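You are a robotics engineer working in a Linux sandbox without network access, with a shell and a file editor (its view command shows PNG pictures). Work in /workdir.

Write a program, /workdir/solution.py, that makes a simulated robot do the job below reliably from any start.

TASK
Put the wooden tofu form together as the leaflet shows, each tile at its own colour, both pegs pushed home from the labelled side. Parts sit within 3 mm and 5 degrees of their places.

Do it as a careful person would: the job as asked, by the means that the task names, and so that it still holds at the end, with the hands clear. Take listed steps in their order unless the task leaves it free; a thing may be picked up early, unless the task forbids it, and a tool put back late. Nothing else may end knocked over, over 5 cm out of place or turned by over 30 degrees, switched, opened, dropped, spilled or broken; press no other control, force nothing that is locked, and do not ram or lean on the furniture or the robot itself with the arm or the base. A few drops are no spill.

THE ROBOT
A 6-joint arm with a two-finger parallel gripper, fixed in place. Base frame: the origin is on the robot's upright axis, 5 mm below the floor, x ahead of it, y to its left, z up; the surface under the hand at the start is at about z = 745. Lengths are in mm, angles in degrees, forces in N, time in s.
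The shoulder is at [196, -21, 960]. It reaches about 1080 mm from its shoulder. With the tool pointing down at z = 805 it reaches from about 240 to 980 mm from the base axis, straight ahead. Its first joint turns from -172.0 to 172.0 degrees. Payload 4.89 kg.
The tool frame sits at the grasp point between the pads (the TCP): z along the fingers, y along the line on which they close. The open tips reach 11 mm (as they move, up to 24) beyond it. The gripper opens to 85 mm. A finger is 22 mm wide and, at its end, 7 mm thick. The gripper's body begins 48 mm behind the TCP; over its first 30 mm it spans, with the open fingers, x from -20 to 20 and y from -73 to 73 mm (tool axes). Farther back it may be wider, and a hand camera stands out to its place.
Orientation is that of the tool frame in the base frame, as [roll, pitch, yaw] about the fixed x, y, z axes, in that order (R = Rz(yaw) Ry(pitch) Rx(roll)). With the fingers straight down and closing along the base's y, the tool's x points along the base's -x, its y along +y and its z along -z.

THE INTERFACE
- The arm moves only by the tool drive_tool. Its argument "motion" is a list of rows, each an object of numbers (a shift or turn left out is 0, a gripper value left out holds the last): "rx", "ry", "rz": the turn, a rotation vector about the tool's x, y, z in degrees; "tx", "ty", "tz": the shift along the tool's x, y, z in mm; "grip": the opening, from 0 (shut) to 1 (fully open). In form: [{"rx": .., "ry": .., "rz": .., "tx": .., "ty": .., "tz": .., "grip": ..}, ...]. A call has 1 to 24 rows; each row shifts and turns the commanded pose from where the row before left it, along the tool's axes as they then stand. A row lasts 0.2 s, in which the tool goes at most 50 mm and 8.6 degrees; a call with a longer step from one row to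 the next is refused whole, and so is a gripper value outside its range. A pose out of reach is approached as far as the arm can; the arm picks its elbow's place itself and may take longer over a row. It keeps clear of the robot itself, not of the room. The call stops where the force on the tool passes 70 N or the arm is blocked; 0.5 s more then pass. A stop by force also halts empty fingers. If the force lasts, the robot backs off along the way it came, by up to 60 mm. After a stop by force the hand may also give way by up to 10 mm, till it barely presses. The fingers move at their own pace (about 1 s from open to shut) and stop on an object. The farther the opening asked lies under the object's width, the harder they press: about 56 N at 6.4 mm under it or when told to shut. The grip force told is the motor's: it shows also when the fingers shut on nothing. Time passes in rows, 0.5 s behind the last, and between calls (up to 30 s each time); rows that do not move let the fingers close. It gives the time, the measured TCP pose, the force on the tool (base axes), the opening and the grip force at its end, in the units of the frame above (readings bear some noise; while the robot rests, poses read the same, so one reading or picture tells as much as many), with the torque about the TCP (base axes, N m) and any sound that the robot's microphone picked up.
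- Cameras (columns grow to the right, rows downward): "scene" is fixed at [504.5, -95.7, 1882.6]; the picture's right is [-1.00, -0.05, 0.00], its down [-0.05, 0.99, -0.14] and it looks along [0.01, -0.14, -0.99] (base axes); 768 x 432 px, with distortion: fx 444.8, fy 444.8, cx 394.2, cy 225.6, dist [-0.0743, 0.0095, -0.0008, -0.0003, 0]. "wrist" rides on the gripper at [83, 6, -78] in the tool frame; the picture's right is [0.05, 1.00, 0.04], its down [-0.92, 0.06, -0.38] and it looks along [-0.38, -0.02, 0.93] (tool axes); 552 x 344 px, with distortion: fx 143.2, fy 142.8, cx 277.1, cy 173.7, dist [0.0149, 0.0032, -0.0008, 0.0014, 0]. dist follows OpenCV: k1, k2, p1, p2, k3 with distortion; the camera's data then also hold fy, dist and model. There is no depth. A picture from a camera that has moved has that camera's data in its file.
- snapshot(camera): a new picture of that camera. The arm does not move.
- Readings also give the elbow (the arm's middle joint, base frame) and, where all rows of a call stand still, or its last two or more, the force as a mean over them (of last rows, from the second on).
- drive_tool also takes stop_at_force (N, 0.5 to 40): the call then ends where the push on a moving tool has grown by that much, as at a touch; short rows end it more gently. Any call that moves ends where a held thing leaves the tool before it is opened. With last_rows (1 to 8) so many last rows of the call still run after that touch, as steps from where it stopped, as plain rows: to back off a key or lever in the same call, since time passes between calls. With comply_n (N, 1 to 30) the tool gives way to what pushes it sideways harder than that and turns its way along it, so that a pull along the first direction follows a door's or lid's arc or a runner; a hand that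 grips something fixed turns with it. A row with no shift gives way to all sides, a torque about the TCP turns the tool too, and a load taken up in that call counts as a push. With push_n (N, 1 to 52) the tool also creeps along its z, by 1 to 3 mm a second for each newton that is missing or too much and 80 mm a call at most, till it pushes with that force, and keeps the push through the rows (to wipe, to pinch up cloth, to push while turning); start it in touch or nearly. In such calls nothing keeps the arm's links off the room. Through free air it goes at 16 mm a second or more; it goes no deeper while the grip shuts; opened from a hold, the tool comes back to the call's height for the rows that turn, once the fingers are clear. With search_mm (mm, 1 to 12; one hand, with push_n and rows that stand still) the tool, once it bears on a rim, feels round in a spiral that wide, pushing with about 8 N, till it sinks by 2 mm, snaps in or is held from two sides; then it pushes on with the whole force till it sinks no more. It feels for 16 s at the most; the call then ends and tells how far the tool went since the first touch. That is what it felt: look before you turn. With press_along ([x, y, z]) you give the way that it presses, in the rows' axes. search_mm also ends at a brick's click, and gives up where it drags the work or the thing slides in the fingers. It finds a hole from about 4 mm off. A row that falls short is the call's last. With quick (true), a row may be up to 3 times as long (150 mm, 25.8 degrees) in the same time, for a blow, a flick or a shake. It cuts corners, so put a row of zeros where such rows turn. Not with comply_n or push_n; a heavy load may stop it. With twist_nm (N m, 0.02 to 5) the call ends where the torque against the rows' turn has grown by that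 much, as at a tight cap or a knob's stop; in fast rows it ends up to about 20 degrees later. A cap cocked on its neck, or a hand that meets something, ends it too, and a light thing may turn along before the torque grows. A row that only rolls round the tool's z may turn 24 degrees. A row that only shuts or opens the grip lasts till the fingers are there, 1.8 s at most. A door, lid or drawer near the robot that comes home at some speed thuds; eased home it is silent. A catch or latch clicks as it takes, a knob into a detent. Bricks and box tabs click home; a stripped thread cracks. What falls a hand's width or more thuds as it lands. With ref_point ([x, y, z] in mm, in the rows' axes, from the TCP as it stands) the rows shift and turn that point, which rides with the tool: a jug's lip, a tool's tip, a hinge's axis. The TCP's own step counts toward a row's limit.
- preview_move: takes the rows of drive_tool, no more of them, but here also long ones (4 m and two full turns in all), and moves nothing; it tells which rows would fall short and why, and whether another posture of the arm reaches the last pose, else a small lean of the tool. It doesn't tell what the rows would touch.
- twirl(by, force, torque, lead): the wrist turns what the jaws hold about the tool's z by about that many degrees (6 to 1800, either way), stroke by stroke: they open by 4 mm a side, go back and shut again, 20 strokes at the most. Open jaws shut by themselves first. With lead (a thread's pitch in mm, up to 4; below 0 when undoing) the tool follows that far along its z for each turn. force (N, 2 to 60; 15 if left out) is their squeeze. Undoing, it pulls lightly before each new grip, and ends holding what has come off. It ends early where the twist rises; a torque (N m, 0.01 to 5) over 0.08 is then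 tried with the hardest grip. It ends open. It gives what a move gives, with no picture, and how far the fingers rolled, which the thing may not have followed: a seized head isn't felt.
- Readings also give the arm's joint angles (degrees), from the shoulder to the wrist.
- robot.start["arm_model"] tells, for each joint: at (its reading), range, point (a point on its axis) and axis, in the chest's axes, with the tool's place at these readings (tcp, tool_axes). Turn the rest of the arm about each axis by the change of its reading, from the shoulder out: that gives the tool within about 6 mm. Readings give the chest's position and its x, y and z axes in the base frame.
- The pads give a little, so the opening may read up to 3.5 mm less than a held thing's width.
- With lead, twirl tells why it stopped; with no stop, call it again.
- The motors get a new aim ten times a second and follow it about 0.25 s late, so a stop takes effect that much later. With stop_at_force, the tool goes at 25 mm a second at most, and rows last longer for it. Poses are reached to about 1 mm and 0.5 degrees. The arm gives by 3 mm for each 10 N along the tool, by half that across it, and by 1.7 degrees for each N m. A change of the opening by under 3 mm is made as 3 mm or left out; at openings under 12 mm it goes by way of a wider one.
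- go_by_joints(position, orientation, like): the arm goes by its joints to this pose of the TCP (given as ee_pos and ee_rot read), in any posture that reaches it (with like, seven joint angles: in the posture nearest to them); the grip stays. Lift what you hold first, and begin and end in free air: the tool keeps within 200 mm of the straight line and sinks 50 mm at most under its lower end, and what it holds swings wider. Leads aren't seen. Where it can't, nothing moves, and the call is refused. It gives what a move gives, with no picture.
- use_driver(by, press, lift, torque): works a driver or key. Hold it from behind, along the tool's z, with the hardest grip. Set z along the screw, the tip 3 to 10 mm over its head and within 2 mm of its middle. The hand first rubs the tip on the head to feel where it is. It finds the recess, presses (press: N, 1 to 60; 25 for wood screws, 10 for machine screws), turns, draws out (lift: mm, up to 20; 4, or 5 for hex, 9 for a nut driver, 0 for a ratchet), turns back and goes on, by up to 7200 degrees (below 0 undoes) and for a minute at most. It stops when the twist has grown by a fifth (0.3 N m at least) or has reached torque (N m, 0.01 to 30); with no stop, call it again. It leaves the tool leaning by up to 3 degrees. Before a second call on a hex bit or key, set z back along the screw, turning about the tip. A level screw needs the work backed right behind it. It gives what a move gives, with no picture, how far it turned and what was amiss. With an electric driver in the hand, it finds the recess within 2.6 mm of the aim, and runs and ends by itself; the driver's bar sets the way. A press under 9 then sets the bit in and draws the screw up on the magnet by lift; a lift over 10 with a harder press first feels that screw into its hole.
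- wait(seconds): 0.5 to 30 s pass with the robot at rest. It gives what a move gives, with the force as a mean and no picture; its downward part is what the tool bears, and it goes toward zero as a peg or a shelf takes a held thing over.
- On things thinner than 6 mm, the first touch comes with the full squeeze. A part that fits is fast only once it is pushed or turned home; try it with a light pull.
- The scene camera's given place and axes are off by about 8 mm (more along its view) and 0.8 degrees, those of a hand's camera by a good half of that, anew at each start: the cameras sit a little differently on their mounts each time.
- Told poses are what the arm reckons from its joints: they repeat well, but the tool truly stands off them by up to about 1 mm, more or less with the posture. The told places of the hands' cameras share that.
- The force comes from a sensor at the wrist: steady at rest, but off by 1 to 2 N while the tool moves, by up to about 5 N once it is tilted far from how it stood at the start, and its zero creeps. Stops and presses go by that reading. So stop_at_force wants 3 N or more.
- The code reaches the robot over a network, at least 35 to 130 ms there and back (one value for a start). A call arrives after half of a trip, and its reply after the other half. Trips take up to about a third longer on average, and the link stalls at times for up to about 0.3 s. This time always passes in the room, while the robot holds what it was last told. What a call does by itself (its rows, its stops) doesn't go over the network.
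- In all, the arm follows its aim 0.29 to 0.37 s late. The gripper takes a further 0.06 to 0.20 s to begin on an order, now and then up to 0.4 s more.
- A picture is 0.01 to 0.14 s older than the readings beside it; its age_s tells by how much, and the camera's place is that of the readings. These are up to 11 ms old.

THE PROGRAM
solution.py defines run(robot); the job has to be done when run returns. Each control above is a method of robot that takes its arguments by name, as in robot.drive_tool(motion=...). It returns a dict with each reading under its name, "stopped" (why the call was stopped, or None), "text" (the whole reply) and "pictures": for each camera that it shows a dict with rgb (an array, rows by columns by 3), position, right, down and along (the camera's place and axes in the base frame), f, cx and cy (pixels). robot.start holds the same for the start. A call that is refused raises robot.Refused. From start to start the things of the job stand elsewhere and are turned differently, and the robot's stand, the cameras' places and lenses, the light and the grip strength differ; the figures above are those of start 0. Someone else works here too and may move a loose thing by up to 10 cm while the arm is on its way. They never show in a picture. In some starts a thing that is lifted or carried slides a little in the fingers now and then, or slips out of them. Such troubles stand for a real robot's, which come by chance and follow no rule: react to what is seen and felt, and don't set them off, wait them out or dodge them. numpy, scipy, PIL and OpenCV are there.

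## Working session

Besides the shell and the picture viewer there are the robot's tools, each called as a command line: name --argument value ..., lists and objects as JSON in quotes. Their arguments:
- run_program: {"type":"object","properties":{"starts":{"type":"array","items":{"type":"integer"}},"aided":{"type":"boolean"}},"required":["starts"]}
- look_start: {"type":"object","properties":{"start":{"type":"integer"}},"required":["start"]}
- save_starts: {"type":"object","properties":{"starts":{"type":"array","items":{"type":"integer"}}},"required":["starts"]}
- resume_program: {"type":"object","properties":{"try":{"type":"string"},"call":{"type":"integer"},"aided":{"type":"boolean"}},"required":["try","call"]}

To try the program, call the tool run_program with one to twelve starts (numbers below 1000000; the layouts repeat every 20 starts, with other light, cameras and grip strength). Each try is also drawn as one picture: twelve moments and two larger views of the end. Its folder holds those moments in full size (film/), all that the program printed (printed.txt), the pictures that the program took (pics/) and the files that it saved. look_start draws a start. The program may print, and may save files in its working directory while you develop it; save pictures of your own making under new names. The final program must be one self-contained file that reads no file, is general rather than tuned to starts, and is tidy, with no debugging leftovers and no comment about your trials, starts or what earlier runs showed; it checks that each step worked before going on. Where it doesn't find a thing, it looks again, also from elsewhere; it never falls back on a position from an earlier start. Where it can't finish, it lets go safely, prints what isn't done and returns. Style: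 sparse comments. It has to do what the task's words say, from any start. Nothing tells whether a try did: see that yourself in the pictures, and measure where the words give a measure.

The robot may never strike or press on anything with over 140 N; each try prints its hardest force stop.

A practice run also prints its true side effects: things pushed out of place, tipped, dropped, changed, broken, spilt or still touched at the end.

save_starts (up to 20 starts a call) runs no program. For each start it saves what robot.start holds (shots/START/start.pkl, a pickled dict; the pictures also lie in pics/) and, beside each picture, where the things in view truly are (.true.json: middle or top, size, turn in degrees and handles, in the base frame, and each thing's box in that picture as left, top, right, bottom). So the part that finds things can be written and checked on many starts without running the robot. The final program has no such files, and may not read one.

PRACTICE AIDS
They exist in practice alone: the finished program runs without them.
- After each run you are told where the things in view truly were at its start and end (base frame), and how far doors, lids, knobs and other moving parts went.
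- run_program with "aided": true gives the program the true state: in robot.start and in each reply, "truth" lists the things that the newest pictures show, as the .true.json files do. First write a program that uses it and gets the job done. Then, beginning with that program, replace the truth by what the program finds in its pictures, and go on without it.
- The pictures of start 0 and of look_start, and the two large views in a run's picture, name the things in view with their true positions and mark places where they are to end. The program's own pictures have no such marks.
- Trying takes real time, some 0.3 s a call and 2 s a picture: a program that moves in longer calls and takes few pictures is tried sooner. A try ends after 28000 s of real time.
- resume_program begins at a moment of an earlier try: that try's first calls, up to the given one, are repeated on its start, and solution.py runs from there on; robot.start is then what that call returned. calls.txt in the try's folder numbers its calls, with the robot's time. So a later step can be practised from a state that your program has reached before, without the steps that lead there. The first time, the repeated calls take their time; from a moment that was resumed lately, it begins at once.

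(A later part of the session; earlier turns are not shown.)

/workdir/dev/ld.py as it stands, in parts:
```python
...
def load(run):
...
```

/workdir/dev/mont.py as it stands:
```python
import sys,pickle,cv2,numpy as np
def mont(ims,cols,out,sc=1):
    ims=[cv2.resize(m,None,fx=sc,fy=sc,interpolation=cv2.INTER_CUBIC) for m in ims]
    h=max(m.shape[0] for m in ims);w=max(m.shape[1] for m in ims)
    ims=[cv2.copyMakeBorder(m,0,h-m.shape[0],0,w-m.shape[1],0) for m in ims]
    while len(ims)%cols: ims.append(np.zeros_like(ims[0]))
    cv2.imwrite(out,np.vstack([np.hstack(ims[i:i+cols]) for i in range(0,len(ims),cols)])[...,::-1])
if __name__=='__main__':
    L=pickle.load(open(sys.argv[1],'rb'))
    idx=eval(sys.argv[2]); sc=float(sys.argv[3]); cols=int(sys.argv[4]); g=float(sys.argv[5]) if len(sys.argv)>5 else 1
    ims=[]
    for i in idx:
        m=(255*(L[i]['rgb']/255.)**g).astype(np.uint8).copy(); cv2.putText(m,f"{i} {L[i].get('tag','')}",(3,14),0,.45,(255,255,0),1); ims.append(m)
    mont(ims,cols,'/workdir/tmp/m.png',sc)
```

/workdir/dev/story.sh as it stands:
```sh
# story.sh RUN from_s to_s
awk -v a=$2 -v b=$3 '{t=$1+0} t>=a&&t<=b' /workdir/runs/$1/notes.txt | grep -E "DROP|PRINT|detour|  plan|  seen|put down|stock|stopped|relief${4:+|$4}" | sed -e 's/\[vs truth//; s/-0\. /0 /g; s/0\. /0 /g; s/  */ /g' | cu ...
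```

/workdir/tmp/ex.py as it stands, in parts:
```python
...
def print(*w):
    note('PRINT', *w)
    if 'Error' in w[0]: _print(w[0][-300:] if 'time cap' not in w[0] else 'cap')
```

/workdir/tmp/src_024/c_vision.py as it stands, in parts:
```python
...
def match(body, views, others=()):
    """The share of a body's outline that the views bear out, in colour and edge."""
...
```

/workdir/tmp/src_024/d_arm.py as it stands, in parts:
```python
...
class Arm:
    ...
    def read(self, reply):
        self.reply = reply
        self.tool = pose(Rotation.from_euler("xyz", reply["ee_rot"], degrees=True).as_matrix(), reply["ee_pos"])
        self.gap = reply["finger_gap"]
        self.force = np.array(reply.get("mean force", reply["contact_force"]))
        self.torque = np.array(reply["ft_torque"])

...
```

run_program --starts '[100,101,102,103,104,105,106,107,108,109]' --aided true

```text
start 100: the program ran to its end; ended at 704 s after 492 calls; force stops 0; side effects: mould herb on the floor; picture: runs/024_start100/film.png
truly, at the start (base frame, mm): mould base middle [625.0, -291.0, 813.0], turned -141.0 degrees; mould side middle [917.0, -118.0, 779.0], turned 42.0 degrees; mould side middle [890.0, -83.0, 779.0], turned 50.0 degrees; green pattern tile middle [192.0, -476.0, 762.0], turned 160.0 degrees; press block middle [596.0, -520.0, 775.0], turned 121.0 degrees; yellow pattern tile middle [366.0, -350.0, 768.0], turned -87.0 degrees; press block middle [349.0, -462.0, 783.0], turned 152.0 degrees; red pattern tile middle [278.0, -381.0, 759.0], turned -152.0 degrees; press block middle [284.0, -548.0, 783.0], turned -144.0 degrees; cross board middle [474.0, -529.0, 776.0], turned 36.0 degrees; cross board middle [446.0, -465.0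, 776.0], turned 38.0 degrees; cross board middle [377.0, -599.0, 776.0], turned 42.0 degrees; cross board middle [324.0, -575.0, 776.0], turned 42.0 degrees; press bar middle [847.0, -31.0, 761.0], turned 54.0 degrees; locking peg middle [833.0, 149.0, 754.0], turned 172.0 degrees; locking peg middle [736.0, 31.0, 754.0], turned 157.0 degrees
truly, at the end (base frame, mm): mould base middle [625.0, -291.0, 813.0], turned -141.0 degrees; mould side middle [605.0, -267.0, 792.0], turned 39.0 degrees; mould side middle [644.0, -315.0, 792.0], turned 39.0 degrees; press block middle [596.0, -520.0, 775.0], turned 121.0 degrees; yellow pattern tile middle [366.0, -350.0, 768.0], turned -87.0 degrees; press block middle [349.0, -462.0, 783.0], turned 152.0 degrees; red pattern tile middle [278.0, -379.0, 759.0], turned -154.0 degrees; press block middle [284.0, -548.0, 783.0], turned -144.0 degrees; cross board middle [474.0, -529.0, 776.0], turned 36.0 degrees; cross board middle [446.0, -465.0, 776.0], turned 38.0 degrees; cross board middle [377.0, -599.0, 776.0], turned 42.0 degrees; cross board middle [324.0, -575.0, 776.0], turned 42.0 degrees; press bar middle [847.0, -31.0, 761.0], turned 54.0 degrees; locking peg middle [833.0, 149.0, 754.0], turned 172.0 degrees; locking peg middle [736.0, 31.0, 754.0], turned 157.0 degrees; mould tile board middle [364.0, -484.0, 755.0], turned -143.0 degrees
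green tile: it slipped out of the fingers
green tile: it was not found
green tile: it was not found
Not in place: green tile, red tile, yellow tile, cross board, cross board, cross board, cross board, press block, press block, press block, press bar, locking peg, locking peg
filled 2 real 547 cpu 35

start 101: the program ran to its end; ended at 1235 s after 747 calls; force stops 0; side effects: none; picture: runs/024_start101/film.png
truly, at the start (base frame, mm): mould base middle [487.0, -431.0, 807.0], turned -44.0 degrees; mould side middle [338.0, -632.0, 777.0], turned 50.0 degrees; mould side middle [303.0, -602.0, 777.0], turned 50.0 degrees; green pattern tile middle [122.0, -542.0, 752.0], turned -157.0 degrees; press block middle [430.0, -653.0, 773.0], turned -143.0 degrees; yellow pattern tile middle [760.0, 3.0, 767.0], turned 9.0 degrees; press block middle [735.0, -78.0, 781.0], turned -118.0 degrees; red pattern tile middle [197.0, -424.0, 752.0], turned 67.0 degrees; press block middle [659.0, -126.0, 781.0], turned -83.0 degrees; cross board middle [842.0, -126.0, 774.0], turned 39.0 degrees; cross board middle [816.0, -94.0, 774.0], turned 64.0 degrees; cross board middle [741.0, -208.0, 774.0], turned 39.0 degrees; cross board middle [715.0, -176.0, 774.0], turned 39.0 degrees; press bar middle [245.0, -564.0, 761.0], turned 59.0 degrees; locking peg middle [690.0, 45.0, 755.0], turned -86.0 degrees; locking peg middle [555.0, -159.0, 755.0], turned -57.0 degrees
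truly, at the end (base frame, mm): mould base middle [486.0, -431.0, 807.0], turned -44.0 degrees; mould side middle [466.0, -451.0, 788.0], turned 136.0 degrees; mould side middle [505.0, -411.0, 788.0], turned 136.0 degrees; press block middle [445.0, -393.0, 803.0], turned -44.0 degrees; press block middle [526.0, -469.0, 803.0], turned -44.0 degrees; press block middle [486.0, -432.0, 803.0], turned 46.0 degrees; cross board middle [546.0, -489.0, 791.0], turned -134.0 degrees; cross board middle [506.0, -451.0, 791.0], turned -134.0 degrees; cross board middle [466.0, -412.0, 791.0], turned -134.0 degrees; cross board middle [426.0, -373.0, 791.0], turned -134.0 degrees; press bar middle [485.0, -431.0, 837.0], turned -44.0 degrees; locking peg middle [573.0, -512.0, 854.0], turned -44.0 degrees; locking peg middle [401.0, -348.0, 854.0], turned -44.0 degrees; mould leaflet middle [736.0, -631.0, 879.0], turned -126.0 degrees; mould bar board middle [278.0, -581.0, 756.0], turned -130.0 degrees; mould tile board middle [736.0, -99.0, 756.0], turned -141.0 degrees
press bar: it is caught
The tofu form is put together.
filled 15 real 1099 cpu 40

start 102: the program ran to its end; ended at 1256 s after 798 calls; force stops 0; side effects: none; picture: runs/024_start102/film.png
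truly, at the start (base frame, mm): mould base middle [714.0, -309.0, 805.0], turned -139.0 degrees; mould side middle [973.0, -70.0, 771.0], turned 52.0 degrees; mould side middle [907.0, -31.0, 771.0], turned 48.0 degrees; green pattern tile middle [274.0, -547.0, 749.0], turned 99.0 degrees; press block middle [368.0, -362.0, 767.0], turned 31.0 degrees; yellow pattern tile middle [469.0, -347.0, 756.0], turned -120.0 degrees; press block middle [445.0, -503.0, 775.0], turned -81.0 degrees; red pattern tile middle [392.0, -446.0, 760.0], turned -133.0 degrees; press block middle [389.0, -577.0, 775.0], turned 124.0 degrees; cross board middle [579.0, -519.0, 768.0], turned -134.0 degrees; cross board middle [544.0, -487.0, 768.0], turned 47.0 degrees; cross board middle [478.0, -627.0, 768.0], turned 47.0 degrees; cross board middle [444.0, -594.0, 768.0], turned 47.0 degrees; press bar middle [905.0, 24.0, 753.0], turned 48.0 degrees; locking peg middle [907.0, 158.0, 754.0], turned 114.0 degrees; locking peg middle [786.0, -2.0, 754.0], turned 45.0 degrees
truly, at the end (base frame, mm): mould base middle [717.0, -313.0, 805.0], turned -141.0 degrees; mould side middle [697.0, -288.0, 784.0], turned -141.0 degrees; mould side middle [737.0, -337.0, 784.0], turned 39.0 degrees; press block middle [668.0, -352.0, 801.0], turned -51.0 degrees; press block middle [766.0, -273.0, 801.0], turned -141.0 degrees; press block middle [718.0, -313.0, 801.0], turned 39.0 degrees; cross board middle [742.0, -292.0, 787.0], turned 129.0 degrees; cross board middle [644.0, -371.0, 787.0], turned 129.0 degrees; cross board middle [692.0, -332.0, 787.0], turned -51.0 degrees; cross board middle [791.0, -253.0, 787.0], turned 129.0 degrees; press bar middle [717.0, -312.0, 839.0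], turned 39.0 degrees; locking peg middle [613.0, -398.0, 858.0], turned -141.0 degrees; locking peg middle [823.0, -230.0, 858.0], turned -141.0 degrees; mould bar board middle [903.0, -14.0, 747.0], turned -128.0 degrees; mould leaflet middle [940.0, -532.0, 869.0], turned -148.0 degrees
The tofu form is put together.
filled 15 real 1159 cpu 48

start 103: the program ran to its end; ended at 1228 s after 725 calls; force stops 0; side effects: none; picture: runs/024_start103/film.png
truly, at the start (base frame, mm): mould base middle [676.0, -311.0, 802.0], turned -140.0 degrees; mould side middle [853.0, -41.0, 770.0], turned 44.0 degrees; mould side middle [819.0, -6.0, 770.0], turned 44.0 degrees; green pattern tile middle [253.0, -490.0, 744.0], turned 106.0 degrees; press block middle [474.0, -313.0, 766.0], turned -121.0 degrees; yellow pattern tile middle [412.0, -277.0, 744.0], turned 49.0 degrees; press block middle [424.0, -515.0, 774.0], turned 121.0 degrees; red pattern tile middle [321.0, -407.0, 744.0], turned -45.0 degrees; press block middle [375.0, -564.0, 774.0], turned -38.0 degrees; cross board middle [544.0, -522.0, 768.0], turned 32.0 degrees; cross board middle [504.0, -506.0, 768.0], turned 45.0 degrees; cross board middle [438.0, -632.0, 768.0], turned 45.0 degrees; cross board middle [429.0, -600.0, 768.0], turned 36.0 degrees; press bar middle [814.0, 73.0, 754.0], turned -150.0 degrees; locking peg middle [765.0, 139.0, 755.0], turned 33.0 degrees; locking peg middle [604.0, -93.0, 747.0], turned 152.0 degrees
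truly, at the end (base frame, mm): mould base middle [679.0, -316.0, 802.0], turned -139.0 degrees; mould side middle [661.0, -294.0, 782.0], turned 41.0 degrees; mould side middle [699.0, -338.0, 782.0], turned 41.0 degrees; press block middle [724.0, -279.0, 797.0], turned 131.0 degrees; press block middle [679.0, -316.0, 797.0], turned 41.0 degrees; press block middle [636.0, -354.0, 797.0], turned -139.0 degrees; cross board middle [701.0, -297.0, 785.0], turned -49.0 degrees; cross board middle [657.0, -335.0, 785.0], turned -49.0 degrees; cross board middle [746.0, -259.0, 785.0], turned 131.0 degrees; cross board middle [614.0, -373.0, 785.0], turned -49.0 degrees; press bar middle [680.0, -316.0, 833.0], turned -139.0 degrees; locking peg middle [774.0, -237.0, 850.0], turned -139.0 degrees; locking peg middle [586.0, -398.0, 850.0], turned -139.0 degrees; mould leaflet middle [873.0, -517.0, 871.0], turned -135.0 degrees; mould tile board middle [422.0, -519.0, 748.0], turned -135.0 degrees; mould bar board middle [796.0, 18.0, 748.0], turned -136.0 degrees
The tofu form is put together.
filled 15 real 1098 cpu 39

start 104: the program ran to its end; ended at 1173 s after 718 calls; force stops 0; side effects: none; picture: runs/024_start104/film.png
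truly, at the start (base frame, mm): mould base middle [605.0, -369.0, 812.0], turned -112.0 degrees; mould side middle [813.0, -111.0, 781.0], turned 48.0 degrees; mould side middle [777.0, -79.0, 781.0], turned 48.0 degrees; green pattern tile middle [105.0, -534.0, 755.0], turned 40.0 degrees; press block middle [479.0, -593.0, 777.0], turned -151.0 degrees; yellow pattern tile middle [308.0, -401.0, 770.0], turned 163.0 degrees; press block middle [314.0, -522.0, 784.0], turned 141.0 degrees; red pattern tile middle [241.0, -374.0, 755.0], turned 153.0 degrees; press block middle [243.0, -590.0, 784.0], turned 108.0 degrees; cross board middle [425.0, -548.0, 778.0], turned 52.0 degrees; cross board middle [403.0, -512.0, 778.0], turned 48.0 degrees; cross board middle [344.0, -642.0, 778.0], turned 48.0 degrees; cross board middle [311.0, -612.0, 778.0], turned 48.0 degrees; press bar middle [708.0, -29.0, 764.0], turned -124.0 degrees; locking peg middle [675.0, 74.0, 757.0], turned 173.0 degrees; locking peg middle [476.0, -189.0, 757.0], turned -126.0 degrees
truly, at the end (base frame, mm): mould base middle [613.0, -373.0, 812.0], turned -112.0 degrees; mould side middle [586.0, -362.0, 792.0], turned -111.0 degrees; mould side middle [640.0, -383.0, 792.0], turned -111.0 degrees; press block middle [634.0, -319.0, 808.0], turned -21.0 degrees; press block middle [613.0, -374.0, 808.0], turned -112.0 degrees; press block middle [592.0, -427.0, 808.0], turned -111.0 degrees; cross board middle [623.0, -346.0, 795.0], turned 158.0 degrees; cross board middle [602.0, -400.0, 795.0], turned 158.0 degrees; cross board middle [645.0, -291.0, 795.0], turned -21.0 degrees; cross board middle [582.0, -454.0, 795.0], turned -21.0 degrees; press bar middle [614.0, -373.0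, 843.0], turned 68.0 degrees; locking peg middle [661.0, -258.0, 861.0], turned -112.0 degrees; locking peg middle [569.0, -489.0, 861.0], turned -112.0 degrees; mould leaflet middle [775.0, -558.0, 881.0], turned -142.0 degrees; mould bar board middle [752.0, -56.0, 758.0], turned -132.0 degrees; mould tile board middle [321.0, -530.0, 758.0], turned -132.0 degrees
The tofu form is put together.
filled 15 real 1048 cpu 38

start 105: the program ran to its end; ended at 1255 s after 755 calls; force stops 0; side effects: none; picture: runs/024_start105/film.png
truly, at the start (base frame, mm): mould base middle [630.0, -126.0, 815.0], turned -12.0 degrees; mould side middle [803.0, 153.0, 781.0], turned -121.0 degrees; mould side middle [770.0, 166.0, 781.0], turned 59.0 degrees; green pattern tile middle [218.0, -345.0, 753.0], turned 56.0 degrees; press block middle [347.0, -547.0, 777.0], turned 164.0 degrees; yellow pattern tile middle [328.0, -157.0, 753.0], turned 76.0 degrees; press block middle [377.0, -356.0, 785.0], turned 172.0 degrees; press block middle [343.0, -423.0, 785.0], turned -21.0 degrees; cross board middle [520.0, -344.0, 778.0], turned 60.0 degrees; cross board middle [480.0, -321.0, 778.0], turned 61.0 degrees; cross board middle [448.0, -470.0, 778.0], turned 60.0 degrees; cross board middle [408.0, -447.0, 778.0], turned 60.0 degrees; press bar middle [699.0, 198.0, 764.0], turned 60.0 degrees; locking peg middle [727.0, 346.0, 765.0], turned -179.0 degrees; locking peg middle [576.0, 228.0, 757.0], turned 136.0 degrees; mould leaflet middle [900.0, -296.0, 880.0], turned -132.0 degrees
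truly, at the end (base frame, mm): mould base middle [630.0, -118.0, 815.0], turned -14.0 degrees; mould side middle [637.0, -88.0, 794.0], turned 166.0 degrees; mould side middle [622.0, -149.0, 794.0], turned 166.0 degrees; press block middle [569.0, -104.0, 810.0], turned -14.0 degrees; press block middle [689.0, -132.0, 810.0], turned -14.0 degrees; press block middle [630.0, -119.0, 810.0], turned 166.0 degrees; cross board middle [600.0, -111.0, 797.0], turned -104.0 degrees; cross board middle [659.0, -126.0, 797.0], turned -104.0 degrees; cross board middle [720.0, -140.0, 797.0], turned -104.0 degrees; cross board middle [539.0, -96.0, 797.0], turned -104.0 degrees; press bar middle [630.0, -117.0, 848.0], turned 166.0 degrees; locking peg middle [501.0, -85.0, 867.0], turned -14.0 degrees; locking peg middle [759.0, -148.0, 867.0], turned -14.0 degrees; mould tile board middle [399.0, -358.0, 758.0], turned -120.0 degrees; mould leaflet middle [900.0, -296.0, 880.0], turned -132.0 degrees; mould bar board middle [727.0, 198.0, 758.0], turned -120.0 degrees
mould side: it slipped out of the fingers
The tofu form is put together.
filled 15 real 1131 cpu 39

start 106: the program ran to its end; ended at 1190 s after 707 calls; force stops 0; side effects: none; picture: runs/024_start106/film.png
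truly, at the start (base frame, mm): mould base middle [743.0, -113.0, 798.0], turned -32.0 degrees; mould side middle [958.0, 105.0, 768.0], turned 62.0 degrees; mould side middle [916.0, 128.0, 768.0], turned 62.0 degrees; green pattern tile middle [448.0, -450.0, 757.0], turned -119.0 degrees; press block middle [405.0, -356.0, 764.0], turned -130.0 degrees; yellow pattern tile middle [547.0, -173.0, 742.0], turned 60.0 degrees; press block middle [571.0, -376.0, 771.0], turned -47.0 degrees; red pattern tile middle [484.0, -250.0, 742.0], turned -177.0 degrees; press block middle [512.0, -470.0, 771.0], turned 135.0 degrees; cross board middle [670.0, -402.0, 765.0], turned 61.0 degrees; cross board middle [640.0, -368.0, 765.0], turned 61.0 degrees; cross board middle [604.0, -520.0, 765.0], turned 61.0 degrees; cross board middle [566.0, -499.0, 765.0], turned 61.0 degrees; press bar middle [865.0, 155.0, 751.0], turned -126.0 degrees; locking peg middle [847.0, 263.0, 752.0], turned -79.0 degrees; locking peg middle [746.0, 185.0, 744.0], turned 144.0 degrees
truly, at the end (base frame, mm): mould base middle [747.0, -108.0, 798.0], turned -33.0 degrees; mould side middle [731.0, -132.0, 779.0], turned 147.0 degrees; mould side middle [763.0, -84.0, 779.0], turned -33.0 degrees; press block middle [698.0, -77.0, 794.0], turned 147.0 degrees; press block middle [795.0, -140.0, 794.0], turned -123.0 degrees; press block middle [748.0, -108.0, 794.0], turned 57.0 degrees; cross board middle [722.0, -92.0, 782.0], turned -123.0 degrees; cross board middle [771.0, -124.0, 782.0], turned -123.0 degrees; cross board middle [819.0, -156.0, 782.0], turned 57.0 degrees; cross board middle [674.0, -61.0, 782.0], turned 57.0 degrees; press bar middle [747.0, -108.0, 830.0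], turned 147.0 degrees; locking peg middle [851.0, -174.0, 847.0], turned -33.0 degrees; locking peg middle [644.0, -39.0, 847.0], turned -33.0 degrees; mould bar board middle [886.0, 144.0, 745.0], turned -118.0 degrees; mould tile board middle [557.0, -416.0, 745.0], turned -119.0 degrees; mould leaflet middle [1060.0, -311.0, 868.0], turned -123.0 degrees
The tofu form is put together.
filled 15 real 1095 cpu 39

start 107: the program ran to its end; ended at 1864 s after 1489 calls; force stops 0; side effects: none; picture: runs/024_start107/film.png
truly, at the start (base frame, mm): mould base middle [487.0, -411.0, 807.0], turned 130.0 degrees; mould side middle [751.0, -275.0, 773.0], turned 35.0 degrees; mould side middle [720.0, -231.0, 773.0], turned 35.0 degrees; green pattern tile middle [29.0, -544.0, 749.0], turned -90.0 degrees; press block middle [467.0, -672.0, 768.0], turned -141.0 degrees; yellow pattern tile middle [109.0, -457.0, 744.0], turned 17.0 degrees; press block middle [186.0, -594.0, 777.0], turned 172.0 degrees; red pattern tile middle [140.0, -535.0, 761.0], turned -148.0 degrees; press block middle [82.0, -635.0, 777.0], turned 10.0 degrees; cross board middle [301.0, -655.0, 770.0], turned 32.0 degrees; cross board middle [276.0, -615.0, 770.0], turned -172.0 degrees; cross board middle [176.0, -733.0, 770.0], turned 32.0 degrees; cross board middle [176.0, -700.0, 770.0], turned 30.0 degrees; press bar middle [684.0, -179.0, 755.0], turned -158.0 degrees; locking peg middle [761.0, -37.0, 756.0], turned 37.0 degrees; locking peg middle [622.0, -138.0, 756.0], turned -71.0 degrees
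truly, at the end (base frame, mm): mould base middle [479.0, -405.0, 807.0], turned 130.0 degrees; mould side middle [455.0, -426.0, 785.0], turned -50.0 degrees; mould side middle [503.0, -385.0, 785.0], turned -50.0 degrees; press block middle [519.0, -454.0, 802.0], turned -140.0 degrees; press block middle [437.0, -357.0, 802.0], turned 130.0 degrees; press block middle [478.0, -406.0, 802.0], turned 40.0 degrees; cross board middle [417.0, -333.0, 789.0], turned 40.0 degrees; cross board middle [499.0, -430.0, 789.0], turned 40.0 degrees; cross board middle [458.0, -382.0, 789.0], turned 40.0 degrees; cross board middle [540.0, -479.0, 789.0], turned 40.0 degrees; press bar middle [479.0, -406.0, 841.0], turned 130.0 degrees; locking peg middle [565.0, -510.0, 860.0], turned 130.0 degrees; locking peg middle [390.0, -304.0, 860.0], turned 130.0 degrees; mould leaflet middle [641.0, -756.0, 871.0], turned -146.0 degrees; mould tile board middle [186.0, -609.0, 749.0], turned -148.0 degrees
green tile: the fingers met something beside it
green tile: the fingers met something beside it
green tile: it slipped out of the fingers
green tile: it slipped out of the fingers
green tile: the arm doesn't reach there
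green tile: it slipped out of the fingers
cross board: it slipped out of the fingers
The tofu form is put together.
filled 15 real 1633 cpu 104

start 108: the program ran to its end; ended at 1389 s after 865 calls; force stops 0; side effects: none; picture: runs/024_start108/film.png
truly, at the start (base frame, mm): mould base middle [505.0, -424.0, 801.0], turned -154.0 degrees; mould side middle [780.0, -274.0, 771.0], turned 30.0 degrees; mould side middle [757.0, -233.0, 771.0], turned 30.0 degrees; green pattern tile middle [10.0, -612.0, 746.0], turned 64.0 degrees; press block middle [383.0, -288.0, 767.0], turned -76.0 degrees; yellow pattern tile middle [230.0, -485.0, 761.0], turned 16.0 degrees; press block middle [181.0, -601.0, 775.0], turned 150.0 degrees; red pattern tile middle [102.0, -460.0, 746.0], turned -164.0 degrees; press block middle [112.0, -643.0, 775.0], turned 42.0 degrees; cross board middle [287.0, -615.0, 768.0], turned 39.0 degrees; cross board middle [274.0, -595.0, 768.0], turned 36.0 degrees; cross board middle [192.0, -706.0, 768.0], turned 36.0 degrees; cross board middle [168.0, -672.0, 768.0], turned 36.0 degrees; press bar middle [736.0, -205.0, 755.0], turned 30.0 degrees; locking peg middle [642.0, -93.0, 749.0], turned -14.0 degrees; locking peg middle [652.0, -163.0, 756.0], turned -31.0 degrees
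truly, at the end (base frame, mm): mould base middle [507.0, -434.0, 801.0], turned -153.0 degrees; mould side middle [520.0, -458.0, 782.0], turned 27.0 degrees; mould side middle [494.0, -408.0, 782.0], turned 27.0 degrees; press block middle [557.0, -408.0, 797.0], turned -153.0 degrees; press block middle [457.0, -459.0, 797.0], turned 27.0 degrees; press block middle [507.0, -434.0, 797.0], turned -63.0 degrees; cross board middle [432.0, -472.0, 785.0], turned 117.0 degrees; cross board middle [582.0, -395.0, 785.0], turned 117.0 degrees; cross board middle [532.0, -420.0, 785.0], turned -63.0 degrees; cross board middle [482.0, -446.0, 785.0], turned -63.0 degrees; press bar middle [507.0, -434.0, 831.0], turned -153.0 degrees; locking peg middle [401.0, -489.0, 848.0], turned -153.0 degrees; locking peg middle [614.0, -380.0, 848.0], turned -153.0 degrees; mould leaflet middle [594.0, -747.0, 873.0], turned -136.0 degrees; mould tile board middle [194.0, -595.0, 750.0], turned -144.0 degrees
green tile: it slipped out of the fingers
press block: it slipped out of the fingers
press block: it slipped out of the fingers
press bar: the fingers met something beside it
The tofu form is put together.
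filled 15 real 1210 cpu 50

start 109: the program ran to its end; ended at 1157 s after 699 calls; force stops 0; side effects: none; picture: runs/024_start109/film.png
truly, at the start (base frame, mm): mould base middle [675.0, -335.0, 806.0], turned -135.0 degrees; mould side middle [921.0, -126.0, 775.0], turned 45.0 degrees; mould side middle [899.0, -105.0, 775.0], turned 44.0 degrees; green pattern tile middle [179.0, -528.0, 749.0], turned 64.0 degrees; press block middle [693.0, -514.0, 771.0], turned 32.0 degrees; yellow pattern tile middle [366.0, -349.0, 749.0], turned 172.0 degrees; press block middle [434.0, -482.0, 779.0], turned -169.0 degrees; red pattern tile middle [301.0, -411.0, 749.0], turned 9.0 degrees; press block middle [321.0, -549.0, 779.0], turned 31.0 degrees; cross board middle [522.0, -546.0, 772.0], turned 39.0 degrees; cross board middle [495.0, -512.0, 772.0], turned 39.0 degrees; cross board middle [411.0, -638.0, 772.0], turned 40.0 degrees; cross board middle [390.0, -598.0, 772.0], turned 39.0 degrees; press bar middle [872.0, -68.0, 759.0], turned 47.0 degrees; locking peg middle [866.0, 12.0, 760.0], turned -39.0 degrees; locking peg middle [635.0, -112.0, 752.0], turned 55.0 degrees
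truly, at the end (base frame, mm): mould base middle [676.0, -336.0, 806.0], turned -136.0 degrees; mould side middle [696.0, -357.0, 787.0], turned 44.0 degrees; mould side middle [655.0, -315.0, 787.0], turned 44.0 degrees; press block middle [717.0, -295.0, 802.0], turned -45.0 degrees; press block middle [675.0, -336.0, 802.0], turned 134.0 degrees; press block middle [634.0, -376.0, 802.0], turned -46.0 degrees; cross board middle [613.0, -397.0, 790.0], turned -46.0 degrees; cross board middle [655.0, -356.0, 790.0], turned -46.0 degrees; cross board middle [696.0, -316.0, 790.0], turned -46.0 degrees; cross board middle [738.0, -275.0, 790.0], turned -46.0 degrees; press bar middle [676.0, -336.0, 838.0], turned 44.0 degrees; locking peg middle [588.0, -424.0, 855.0], turned -136.0 degrees; locking peg middle [766.0, -251.0, 855.0], turned -136.0 degrees; mould leaflet middle [832.0, -647.0, 876.0], turned -142.0 degrees; mould bar board middle [875.0, -81.0, 753.0], turned -136.0 degrees
The tofu form is put together.
filled 15 real 1004 cpu 38
```

```bash
cd /workdir; python3 dev/final.py 024 | cut -c5-130; awk '{t=$1+0} t>=200&&t<=300' runs/024_start100/notes.txt | cut -c1-170 | tail -16; grep -A1 -B8 "slipped" runs/014_start10/notes.txt | cut -c1-170 | head -12; W=120 sh dev/story.sh 024_start107 200 900 | grep -v "stock\|relief"
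```

```text
start100 2 side 1.0/0.0 tile -1.0/-1.0 ross -1.0/-1.0 lock -1.0/-1.0  bar -1.0/-1.0 peg -1.0/-1.0
start101 15 side 0.8/0.0 tile 1.2/0.0 ross 0.7/0.0 lock 1.2/0.0  bar 1.2/0.0 peg 1.2/1.0 [ 0.1 -1.2  0.1] [-0.   0.3  0.1]
start102 15 side 0.5/0.0 tile 1.0/0.0 ross 1.7/0.0 lock 1.0/0.0  bar 1.2/0.0 peg 1.5/2.0 [ 0.   0.1 -0.1] [-0.3 -1.5 -0.1]
start103 15 side 1.2/0.0 tile 1.1/0.0 ross 1.3/0.0 lock 2.0/0.0  bar 1.4/0.0 peg 1.4/4.0 [ 0.5  0.8 -1. ] [-0.1 -1.1 -1. ]
start104 15 side 1.1/1.0 tile 1.2/1.0 ross 1.8/1.0 lock 1.0/1.0  bar 1.4/0.0 peg 0.8/0.0 [-0.6 -0.5  0.1] [0.  0.7 0.1]
start105 15 side 1.0/0.0 tile 1.2/0.0 ross 1.3/0.0 lock 1.9/0.0  bar 1.6/0.0 peg 1.4/1.0 [-0.4 -1.3 -0.4] [-0.4  0.  -0.4]
start106 15 side 0.5/0.0 tile 0.9/0.0 ross 1.1/0.0 lock 1.0/0.0  bar 0.2/0.0 peg 0.7/2.0 [-0.6 -0.2  0.3] [-0.2 -0.6  0.3]
start107 15 side 1.2/0.0 tile 1.2/0.0 ross 1.4/0.0 lock 1.6/0.0  bar 1.2/0.0 peg 1.2/2.0 [-0.9 -0.5 -0.2] [-0.2  1.2 -0.2]
start108 15 side 1.1/0.0 tile 1.2/0.0 ross 1.3/0.0 lock 0.6/0.0  bar 0.9/0.0 peg 1.4/5.0 [-0.1 -1.4 -0.2] [-0.3 -1.  -0.2]
start109 15 side 0.9/0.0 tile 1.0/0.0 ross 1.0/0.0 lock 1.0/1.0  bar 0.0/0.0 peg 0.6/1.0 [ 0.2 -0.6  0.1] [0.4 0.2 0.1]
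203s p36   base 0.95 0.82 [ 0.25 0.43 -0.17 0.11]
203s p36   merits [1.78 1.68 0.75 0.64 0.88 0.44]
203s p36   inspect 0.87 [ 0.12 0.63 -0.36 0.53 0.1 -0.11] [vs truth [-0.24 -0.21 -0.27] y0.0 t1/0]
203s p36 green tile
210s p38   seen 0.97 [ 0. -0. 1.] 13.89 3.21 [vs truth [-0.35 0.16 0.58] y1.0 t14/14]
210s p38   plan 2.04 66.96 [ 0. 0. 22.07] 0.00
222s p39   pre-grasp 0.97 [vs truth [-0.43 0.07 0.35] y1.0 t14/14]
226s p39   at grasp [ 0.27 -0.27 0.44 -0.03 0.23 0.2 ]
228s p39   gap 51.10 50.96 70.60 [-0.48 0.04 0.51]
232s p40   held 0.16 0.66 0.66 [-0.03 0.47 0. 0. -0.08]
232s p40   relief 53.06 53.06
232s p40 SOUND heard: thud, thud
234s p40 stopped: stopped in row 6: the held thing left the tool; the commanded pose is now the measured one
235s p40   insert: it slipped out of the fingers
235s p40 PRINT green tile: it slipped out of the fingers
235s p40 green tile
430s p60   plan 1.21 67.78 [ 0. 0. 25.14] 0.00
443s p61   pre-grasp 0.99 [vs truth [-0.26 0.44 -1.06] y-0.0 t0/0]
448s p61   at grasp [ 0.13 0.08 -0.32 -0.2 0. -0. ]
449s p61   gap 52.00 51.78 30.90 [-0.13 -0.08 0.6 ]
453s p62   held 0 | 0.85 [-0.32 -0.03 -0. -0. 0.03] | 0.85 [-0.21 -0.04 -0.09 -0.06 0.05] | 0.86 [-0.24 -0.05 0.19 -0.69 -0.02] | 0.86 [-0.25 -0.05 0.19 -0.68 -0.02]
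453s p62   relief 24.12 24.12
456s p62 stopped: stopped in row 10: the held thing left the tool; the commanded pose is now the measured one
456s p62 SOUND heard: thud, thud
457s p62   insert: it slipped out of the fingers
457s p62 PRINT yellow tile: it slipped out of the fingers
457s p62 yellow tile
230s p39 seen 0.98 [ 0 0 1.] 8.36 0.29 [ 0.16 -0.14 0.25] y0.2 t8/9]
230s p39 detour 2.67 67.06 [ 13.94 0 22.53 0 -157.5 0 ] [(20.0), (22.0)] [0 0 1.] [ -14.49 -716.13 739.41]
273s p40 PRINT green tile: the fingers met something beside it
281s p42 seen 0.94 [ 0 0 1.] 7.85 1.27 [ 0.36 -0.4 0.77] y0.6 t8/9]
299s p48 seen 0.95 [ 0 0 1.] 7.61 0.90 [ 0.07 -0.46 0.45] y-0.2 t8/9]
299s p48 detour 1.07 67.06 [ 0 -14.72 22.15 -123.4 123.4 8.09] [(3.0), (7.0)] [0 0 1.] [ -14.57 -716.12 738.39]
328s p49 PRINT green tile: the fingers met something beside it
341s p51 seen 0.97 [ 0 0 1.] 8.33 0.76 [-0.07 -0.47 0.59] y0.3 t8/9]
359s p57 seen 0.95 [ 0 0 1.] 8.61 0.04 [ 0.19 -0.43 0.44] y0.2 t9/9]
359s p57 detour 1.08 67.06 [ 2.08 0 22.15 -179.61 0 11.77] [(7.0), (7.0)] [0 0 1.] [ -14.39 -716.14 738.39]
390s p58 stopped: stopped in row 11: the held thing left the tool; the commanded pose is now the measured one
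392s p58 PRINT green tile: it slipped out of the fingers
406s p64 seen 0.93 [0 0 1.] 0.00 0.67 [ 26.44 -224.76 -4.22] y31.5 t0/9]
424s p70 seen 0.96 [0 0 1.] 0.00 0.74 [ 26.82 -224.7 -4.15] y31.1 t0/9]
424s p70 plan 2.21 67.06 [ 0 0 22.05] 0.00
452s p74 stopped: stopped in row 9: the held thing left the tool; the commanded pose is now the measured one
454s p74 PRINT green tile: it slipped out of the fingers
470s p80 seen 1.00 [0 0 1.] 0.00 0.84 [ 0.54 -0.48 0.96] y0.1 t0/180]
487s p86 seen 0.99 [0 0 1.] 0.00 0.52 [ 0.49 -0.27 0.64] y0.5 t0/180]
487s p86 plan 2.21 67.06 [ 0 0 22.05] 0.00
532s p94 put down 0.27 [0 0 -1.] 0.10 [ 0.1 -0.2 0.4]
543s p96 seen 0.93 [ 0 0 -1.] 0.00 0.46 [-0.22 0.12 0.57] y0.6 t0/180]
543s p96 detour 7.06 67.06 [ 0 9.08 -11.37 40.97 40.97 -83.07] [(53.0), (38.0)] [0 1. 0.] [ -21.16 -715.43 763.33]
582s p98 PRINT green tile: the arm doesn't reach there
601s p99 put down 0.45 [0 1. 0.] 0.25 [1.8 0.6 0.5]
614s p101 seen 0.99 [0 1. 0.] 0.00 -0.02 [-0.48 -0.05 -0.69] y4.8 t0/90]
628s p107 seen 0.99 [0 1. 0.] 0.00 0.22 [-0.62 -0.15 -0.45] y5.7 t0/90]
628s p107 detour 15.70 67.06 [ 0 9.47 6.32 69.28 69.28 -69.28] [(0.0), (0.0)] [0 1. 0.] [ 742.32 -417.88 763.33]
652s p108 stopped: stopped in row 7: the held thing left the tool; the commanded pose is now the measured one
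653s p108 PRINT green tile: it slipped out of the fingers
670s p114 seen 0.99 [0 1. 0.] 0.00 0.17 [-0.46 -0.33 -0.5 ] y0.5 t0/90]
685s p120 seen 0.99 [0 1. 0.] 0.00 -0.09 [-0.44 -0.08 -0.76] y0.0 t0/90]
685s p120 detour 18.51 67.06 [ 0 9.39 5.08 63.73 63.73 -72.67] [(8.0), (8.0)] [0 1. 0.] [ 364.54 -486.24 763.33]
722s p122 put down 0.13 [0 1. 0.] 0.10 [0.6 0.3 0.4]
735s p124 seen 0.99 [0 1. 0.] 0.00 -0.39 [-0.47 0.55 -1.06] y-0.3 t0/90]
735s p124 detour 3.39 67.06 [ 0 5.45 21.64 105.7 105.7 -35.88] [(52.0), (38.0)] [0 0 1.] [ 367.9 -491.59 740.11]
775s p126 put down 0.93 [0 0 1.] 0.20 [2.1 0 0.2]
789s p128 seen 0.96 [0 0 1.] 0.00 0.08 [ 0.4 -0.33 0.19] y-0.1 t0/0]
789s p128 plan 2.21 67.06 [ 0 0 22.05] 0.00
864s p136 seen 0.95 [0 0 1.] 0.00 16.25 [ 0.42 -0.09 -0.64] y-0.3 t0/0]
864s p136 plan 2.21 67.06 [ 0 0 22.05] 0.00
```

```bash
cd /workdir && cat > dev/falls.py <<'E'
# where slipped parts ended, relative to where the hand stopped
import re,glob,pickle,numpy as np,os,sys
np.set_printoptions(suppress=True,precision=0)
for r in sorted(sum((glob.glob(f'/workdir/runs/{a}*') for a in sys.argv[1:]),[])):
    if not os.path.exists(r+'/notes.txt'): continue
    L=open(r+'/notes.txt').read().splitlines();d=None;drop=-99
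    for l in L:
        if 'DROP' in l: drop=int(l.split('s')[0])
        m=re.match(r'(\d+)s p(\d+) PRINT (\w+) tile: it slipped',l)
        if not m: continue
        d=d or pickle.load(open(r+'/log.pkl','rb'))['log'];i=int(m[2])
        if i+4>=len(d): continue
        t=[t for k in range(1,5) for t in d[i+k]['truth'] or [] if m[3] in t['name']]
        p=d[i]['tool'][:3,3];b=d[i]['bodies'][0][2][:3,3];u=(b-p)[:2];n=np.linalg.norm(u);u/=n
        if int(m[1])-drop>10: print(r[14:17]+r[23:],m[3][0],round(n),t and np.array([[u[0],u[1]],[-u[1],u[0]]])@(np.array(t[-1]['centre'])-p)[:2],t and t[-1]['tilt'],end=' | ')
E
python3 dev/falls.py 014 015 016 017 019 024; SC=1 python3 dev/ld.py 024_start100 38 40 41 43
```

```text
01410 y 231 [-293.  510.] 90 | 01512 g 474 [231. -23.] 0 | 01512 y 263 [59. -1.] 0 | 01513 y 266 [ 1. -2.] 11 | 0163 g 572 [403.  -8.] 10 | 0171 r 175 [-0. -1.] 180 | 0171 y 243 [18.  7.] 180 | 0171 y 174 [87. 94.] 34 | 0171 y 135 [140.  -7.] 9 | 0176 y 206 [3. 6.] 0 | 0178 g 596 [13. -6.] 0 | 0178 y 258 [ 44. -13.] 90 | 01911 y 239 [-24.  29.] 0 | 0196 y 204 [1. 1.] 0 | 024100 g 475 [-253.  393.] 0 | 024107 g 475 [-1. -1.] 9 | 024107 g 587 [-3. -2.] 180 | 024107 g 252 [-1. -1.] 90 | 024108 g 529 [ -23. -125.] 0 | 
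```

View /workdir/tmp/o.png

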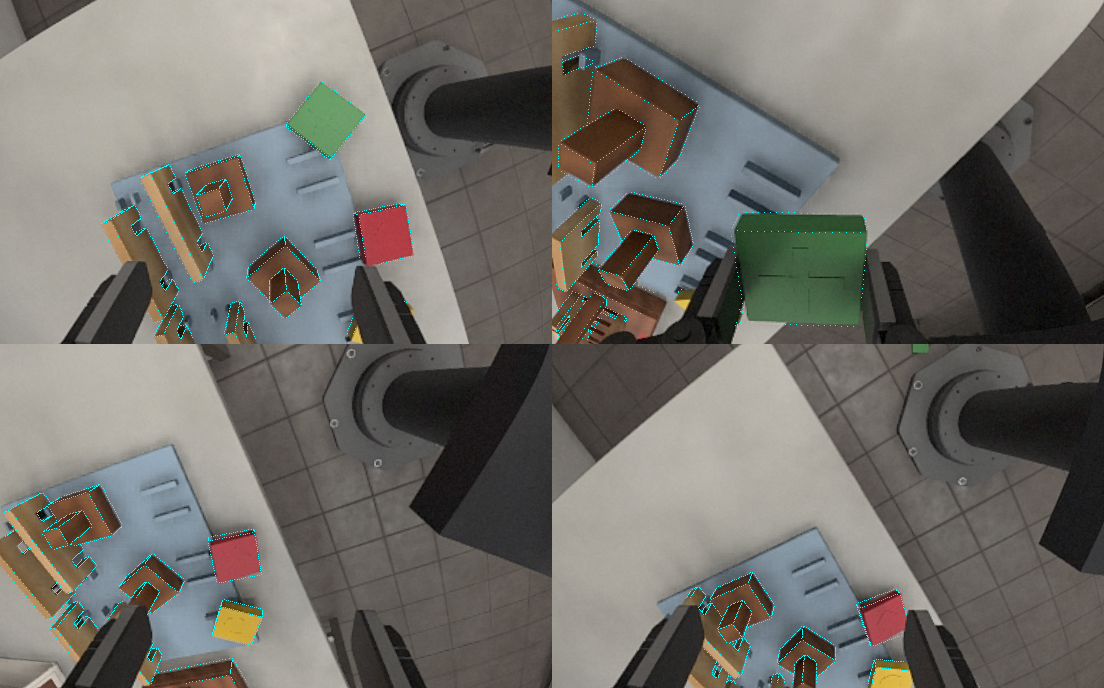

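```bash
cd /workdir; for s in 103 108; do grep -E "locking peg$|inspect|levelled" runs/024_start$s/notes.txt | tail -8 | sed 's/\[vs truth//' | cut -c1-130; done; grep -B5 "is caught" runs/024_start101/notes.txt | cut -c1-130;  grep -B4 -A9 "bar: the fing" runs/024_start108/notes.txt | grep -v "base\|held" | cut -c1-130
```

```text
960s p117   inspect 0.95 [-0.47 0.35 -1.11 0.44 -0.24 -0.12]  [-0.37 0.68 -0.45] y0.2 t1/0]
960s p117 locking peg
1076s p126   inspect 0.94 [ 0.52 -0.42 0.45 -0.8 2.05 0.35]  [-0.39 0.32 0.32] y0.5 t2/4]
1076s p126 locking peg
1195s p135   inspect 0.89 [ 0.03 -0.21 0.78 -1.64 -3.15 0.24]  [0.12 0.05 1.68] y-0.0 t3/4]
1209s p135   levelled -1 -1.12 [-0.4 0.2 1.4]
1222s p139   inspect 0.88 [ 0.14 -0.48 -0.23 2.21 -0.33 0.03]  [0.24 0.1 0.55] y-0.2 t2/2]
1227s p141   inspect 0.90 [ 0.01 -0.4 0.14 -0.54 1.1 0.6 ]  [0.23 0.55 1.1 ] y0.3 t1/4]
1144s p147   inspect 0.81 [-0.44 0.09 -0.66 0.46 -0.37 -0.06]  [-0.75 0.55 0.08] y-0.3 t1/0]
1144s p147 locking peg
1246s p156   inspect 0.90 [-0.39 -0.75 -1.02 -0.26 2.1 -0.6 ]  [-0.8 0.17 -0.67] y-0.3 t2/4]
1246s p156 locking peg
1358s p165   inspect 0.91 [ 0.23 -0.34 -0.57 -0.71 -0.69 -0.64]  [-0.68 -0.13 -0.64] y-0.8 t1/5]
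1362s p167   inspect 0.87 [-0.04 -1.21 1.41 -1.65 2.24 -0.08]  [-0.99 0.79 1.22] y-0.2 t3/4]
1375s p167   levelled -1 -0.89 [ 0.4 -0.8 1.1]
1387s p171   inspect 0.88 [-0.46 -0.13 -0.33 1.57 1.4 -0.19]  [ 0.03 -0.49 -0.57] y-0.2 t2/2]
932s p112   seen 0.97 [-0. -0. 1.] 0.00 7.24 [vs truth [-0.45 -0.21 -0.04] y0.1 t0/0]
932s p112   plan 0.04 49.43 [41.79 -0. 24.94] 0.00
945s p113   pre-grasp 0.80 [vs truth [-0.19 -0.33 -0.16] y-0.0 t0/0]
949s p113   at grasp [ 0.35 -0.05 -0.36 -0.2 -0.08 -0.05]
951s p113   gap 33.10 33.43 90.70 [-0.64 0.36 0.55]
958s p113 PRINT press bar: it is caught
1054s p139   plan 0.22 49.68 [-42.1 0. 24.93] 0.00
1067s p140   pre-grasp 0.87 [vs truth [-0.29 -0.19 -0.7 ] y0.1 t0/0]
1071s p140   at grasp [-0.38 -0.59 -7.65 -0.1 -0.12 0.26]
1071s p140   gap 50.10 33.68 0.00 [-1.1 -0.6 0.1]
1074s p140 PRINT press bar: the fingers met something beside it
1074s p140 press bar
1081s p142   seen 0.95 [-0. -0. 1.] 0.02 8.07 [vs truth [-1.07 -0.25 0.04] y0.0 t0/0]
1081s p142   plan 0.22 49.68 [42.1 -0. 24.93] 0.00
1097s p143   pre-grasp 0.92 [vs truth [-1. -0.18 -0.28] y0.1 t0/0]
1101s p143   at grasp [-0.33 -0.53 -0.75 -0.1 -0.08 -0.15]
1103s p143   gap 33.50 33.68 40.90 [ 0.28 -1.23 0.46]
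```

```bash
cd /workdir && cat > dev/pegs.py <<'E'
import sys,pickle,glob,numpy as np
for r in sorted(sum((glob.glob(f'/workdir/runs/{a}*') for a in sys.argv[1:]),[])):
    d=pickle.load(open(r+'/log.pkl','rb'))['log'];s=d[-1]['bodies'][0][3];out={-1:'',1:''}
    for l in d:
        if not l['bodies']: continue
        T=np.linalg.inv(l['bodies'][0][2])
        for t in l['truth'] or []:
            p=T[:3,:3]@t['centre']+T[:3,3]
            if 'peg' in t['name'] and abs(p[1])<6 and abs(p[2]-115.5*s)<4 and abs(abs(p[0])-128*s)<5: out[np.sign(p[0])]+=str(int(t['tilt']))
    print(r[14:17]+r[23:],round(s,3),out[-1],out[1])
E
python3 dev/pegs.py 016 019 024 | paste - -; python3 -c "
import pickle;d=pickle.load(open('/workdir/runs/024_start108/log.pkl','rb'))['log'];print([t for t in d[-1]['truth'] if 'peg' in t['name']][0])"
```

```text
01610 1.068 000000000000000000 000000	01612 0.993 4422222222222222111000000 44222222
01613 1.049 333333333333333333333333 33222222	01617 1.01 33222222222222222 1111
01618 1.078 011111111111111111 000000	01619 1.016 112222222222221111 000000
0162 1.05 44222222222222222 2222	0163 0.97 331111111111111111111 33111111
0165 1.036 333333333333333333333 222222111111	0167 1.055 00000000000000000 3333
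0190 1.05  	0191 0.93 551111111111111000000 44222222
01911 0.973 111111111111111111 33222222	01916 0.99 222222222222222222222222 000000
0194 0.969 222222222222222222222222222222222222222222222222222222222222222222222222222222222222222222222211111111 33111111	0196 0.963 33333333333333333 55111111
0198 0.937  	0199 0.97 1111111111111111111111111111111111111111 000000
024100 1.051  	024101 0.929 111111111111111111 110000
024102 1.052 22222222222222222 111111	024103 0.969 44444444444444444 44222222
024104 0.969 0000000000000 0000	024105 1.037 1111111110000011111 110000
024106 0.964 144222222222222222222 000000	024107 1.053 1111111111100000000 002222
024108 0.936 44444444444442222 55555555	024109 0.969 0111111111111111111 111111
{'name': 'locking peg', 'centre': [401.0, -489.0, 848.0], 'size': [15.0, 52.0, 17.0], 'yaw': -153.0, 'tilt': 5, 'foot_top_z': [839.0, 858.0]}
```

```bash
cd /workdir; grep -B1 "levelled" runs/01[69]*/notes.txt runs/024*/notes.txt | grep -v "^--" | sed 's/runs\/0//; s/_start/\//; s/\/notes.txt//; s/\[vs truth.*\] y/y/' | awk '/inspect/{$2="";$3="";a=$0} /levelled/{print a, $4, $5}' | cut -c1-110; for s in 101 108; do grep "squeeze" runs/024_start$s/notes.txt | tail -2; done; SC=1 python3 dev/ld.py 024_start108 139 140; cp tmp/o.png tmp/o1.png; SC=1 python3 dev/ld.py 024_start101 112 113; python3 -c "
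import cv2,numpy as np;a,b=cv2.imread('tmp/o1.png'),cv2.imread('tmp/o.png');cv2.imwrite('tmp/o.png',np.vstack([a,cv2.resize(b,(a.shape[1],b.shape[0]))]))"
```

```text
16/12-1085s   0.76 [ 0.28 0.08 -0.07 -2.4 1.68 1.12] y1.2 t3/4] -1 -1.31
16/12-1110s   0.77 [-0.65 -0.48 -0.79 2.9 3.07 -1.04] y-0.9 t4/2] 1 -0.76
16/12-1246s   0.85 [-0.04 -0.76 -0.28 -2.16 -1.08 -0.63] y-0.4 t3/4] -1 -1.02
16/13-1232s   0.82 [-0.3 0.41 0.5 -0.54 -3.03 0.02] y0.4 t3/3] -1 -0.98
16/17-1196s   0.95 [-0.4 -1. -0.99 -2.81 1.82 -0.64] y-0.4 t3/3] -1 -0.99
16/2-1106s   0.81 [-0.28 -0.24 -1.01 -0.8 2.14 1.28] y0.9 t2/4] -1 -0.65
16/3-1551s   0.88 [-0.12 -0.24 -0.79 -2.59 1.67 0.29] y-0.2 t3/3] -1 -1.46
16/3-1686s   0.89 [ 0.12 -0.19 1.26 -1.59 -3.27 0.44] y0.3 t4/3] -1 -1.07
16/5-1180s   0.88 [ 0.48 -0.09 0.21 0.76 -2.7 0. ] y0.2 t3/2] -1 -1.11
16/5-1202s   0.86 [ 0.43 0.13 0.22 2.14 -2.04 0.36] y0.5 t3/2] 1 -0.38
19/1-1268s   0.90 [ 0.61 -1.42 0.22 -4.23 0.12 0.17] y-0.1 t4/5] -1 -1.19
19/1-1394s   0.90 [-0.18 -0.54 0.52 -0.44 -3.7 -0.54] y-0.6 t4/4] -1 -1.60
19/11-1781s   0.86 [-0.03 0.08 0.37 -0.83 -3.5 -0.54] y-0.5 t4/3] -1 -1.42
19/4-1924s   0.86 [ 0.02 -0.5 -0.14 0.25 -2.31 1. ] y0.5 t2/3] -1 -1.08
19/6-1627s   0.88 [ 0.07 -1.04 -0.22 -1.72 -1.41 1.89] y2.3 t2/5] -1 -1.35
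24/103-1195s   0.89 [ 0.03 -0.21 0.78 -1.64 -3.15 0.24] y-0.0 t3/4] -1 -1.12
24/106-1063s   0.95 [ 0.4 -0.87 -0.14 -2.64 0.67 0.14] y0.4 t3/4] -1 -1.18
24/108-1362s   0.87 [-0.04 -1.21 1.41 -1.65 2.24 -0.08] y-0.2 t3/4] -1 -0.89
1212s p146   squeeze 27.10 31.60 31.57 36.20 [-1.11 -0.15 -3.64]
1218s p146   squeeze 25.57 31.20 31.57 35.90 [-1.23 0.08 -3.43]
1344s p163   squeeze 27.90 32.00 31.81 16.10 [-0.49 0.56 -1.16]
1350s p163   squeeze 25.81 32.00 31.81 23.40 [-0.49 1.22 -0.92]
```

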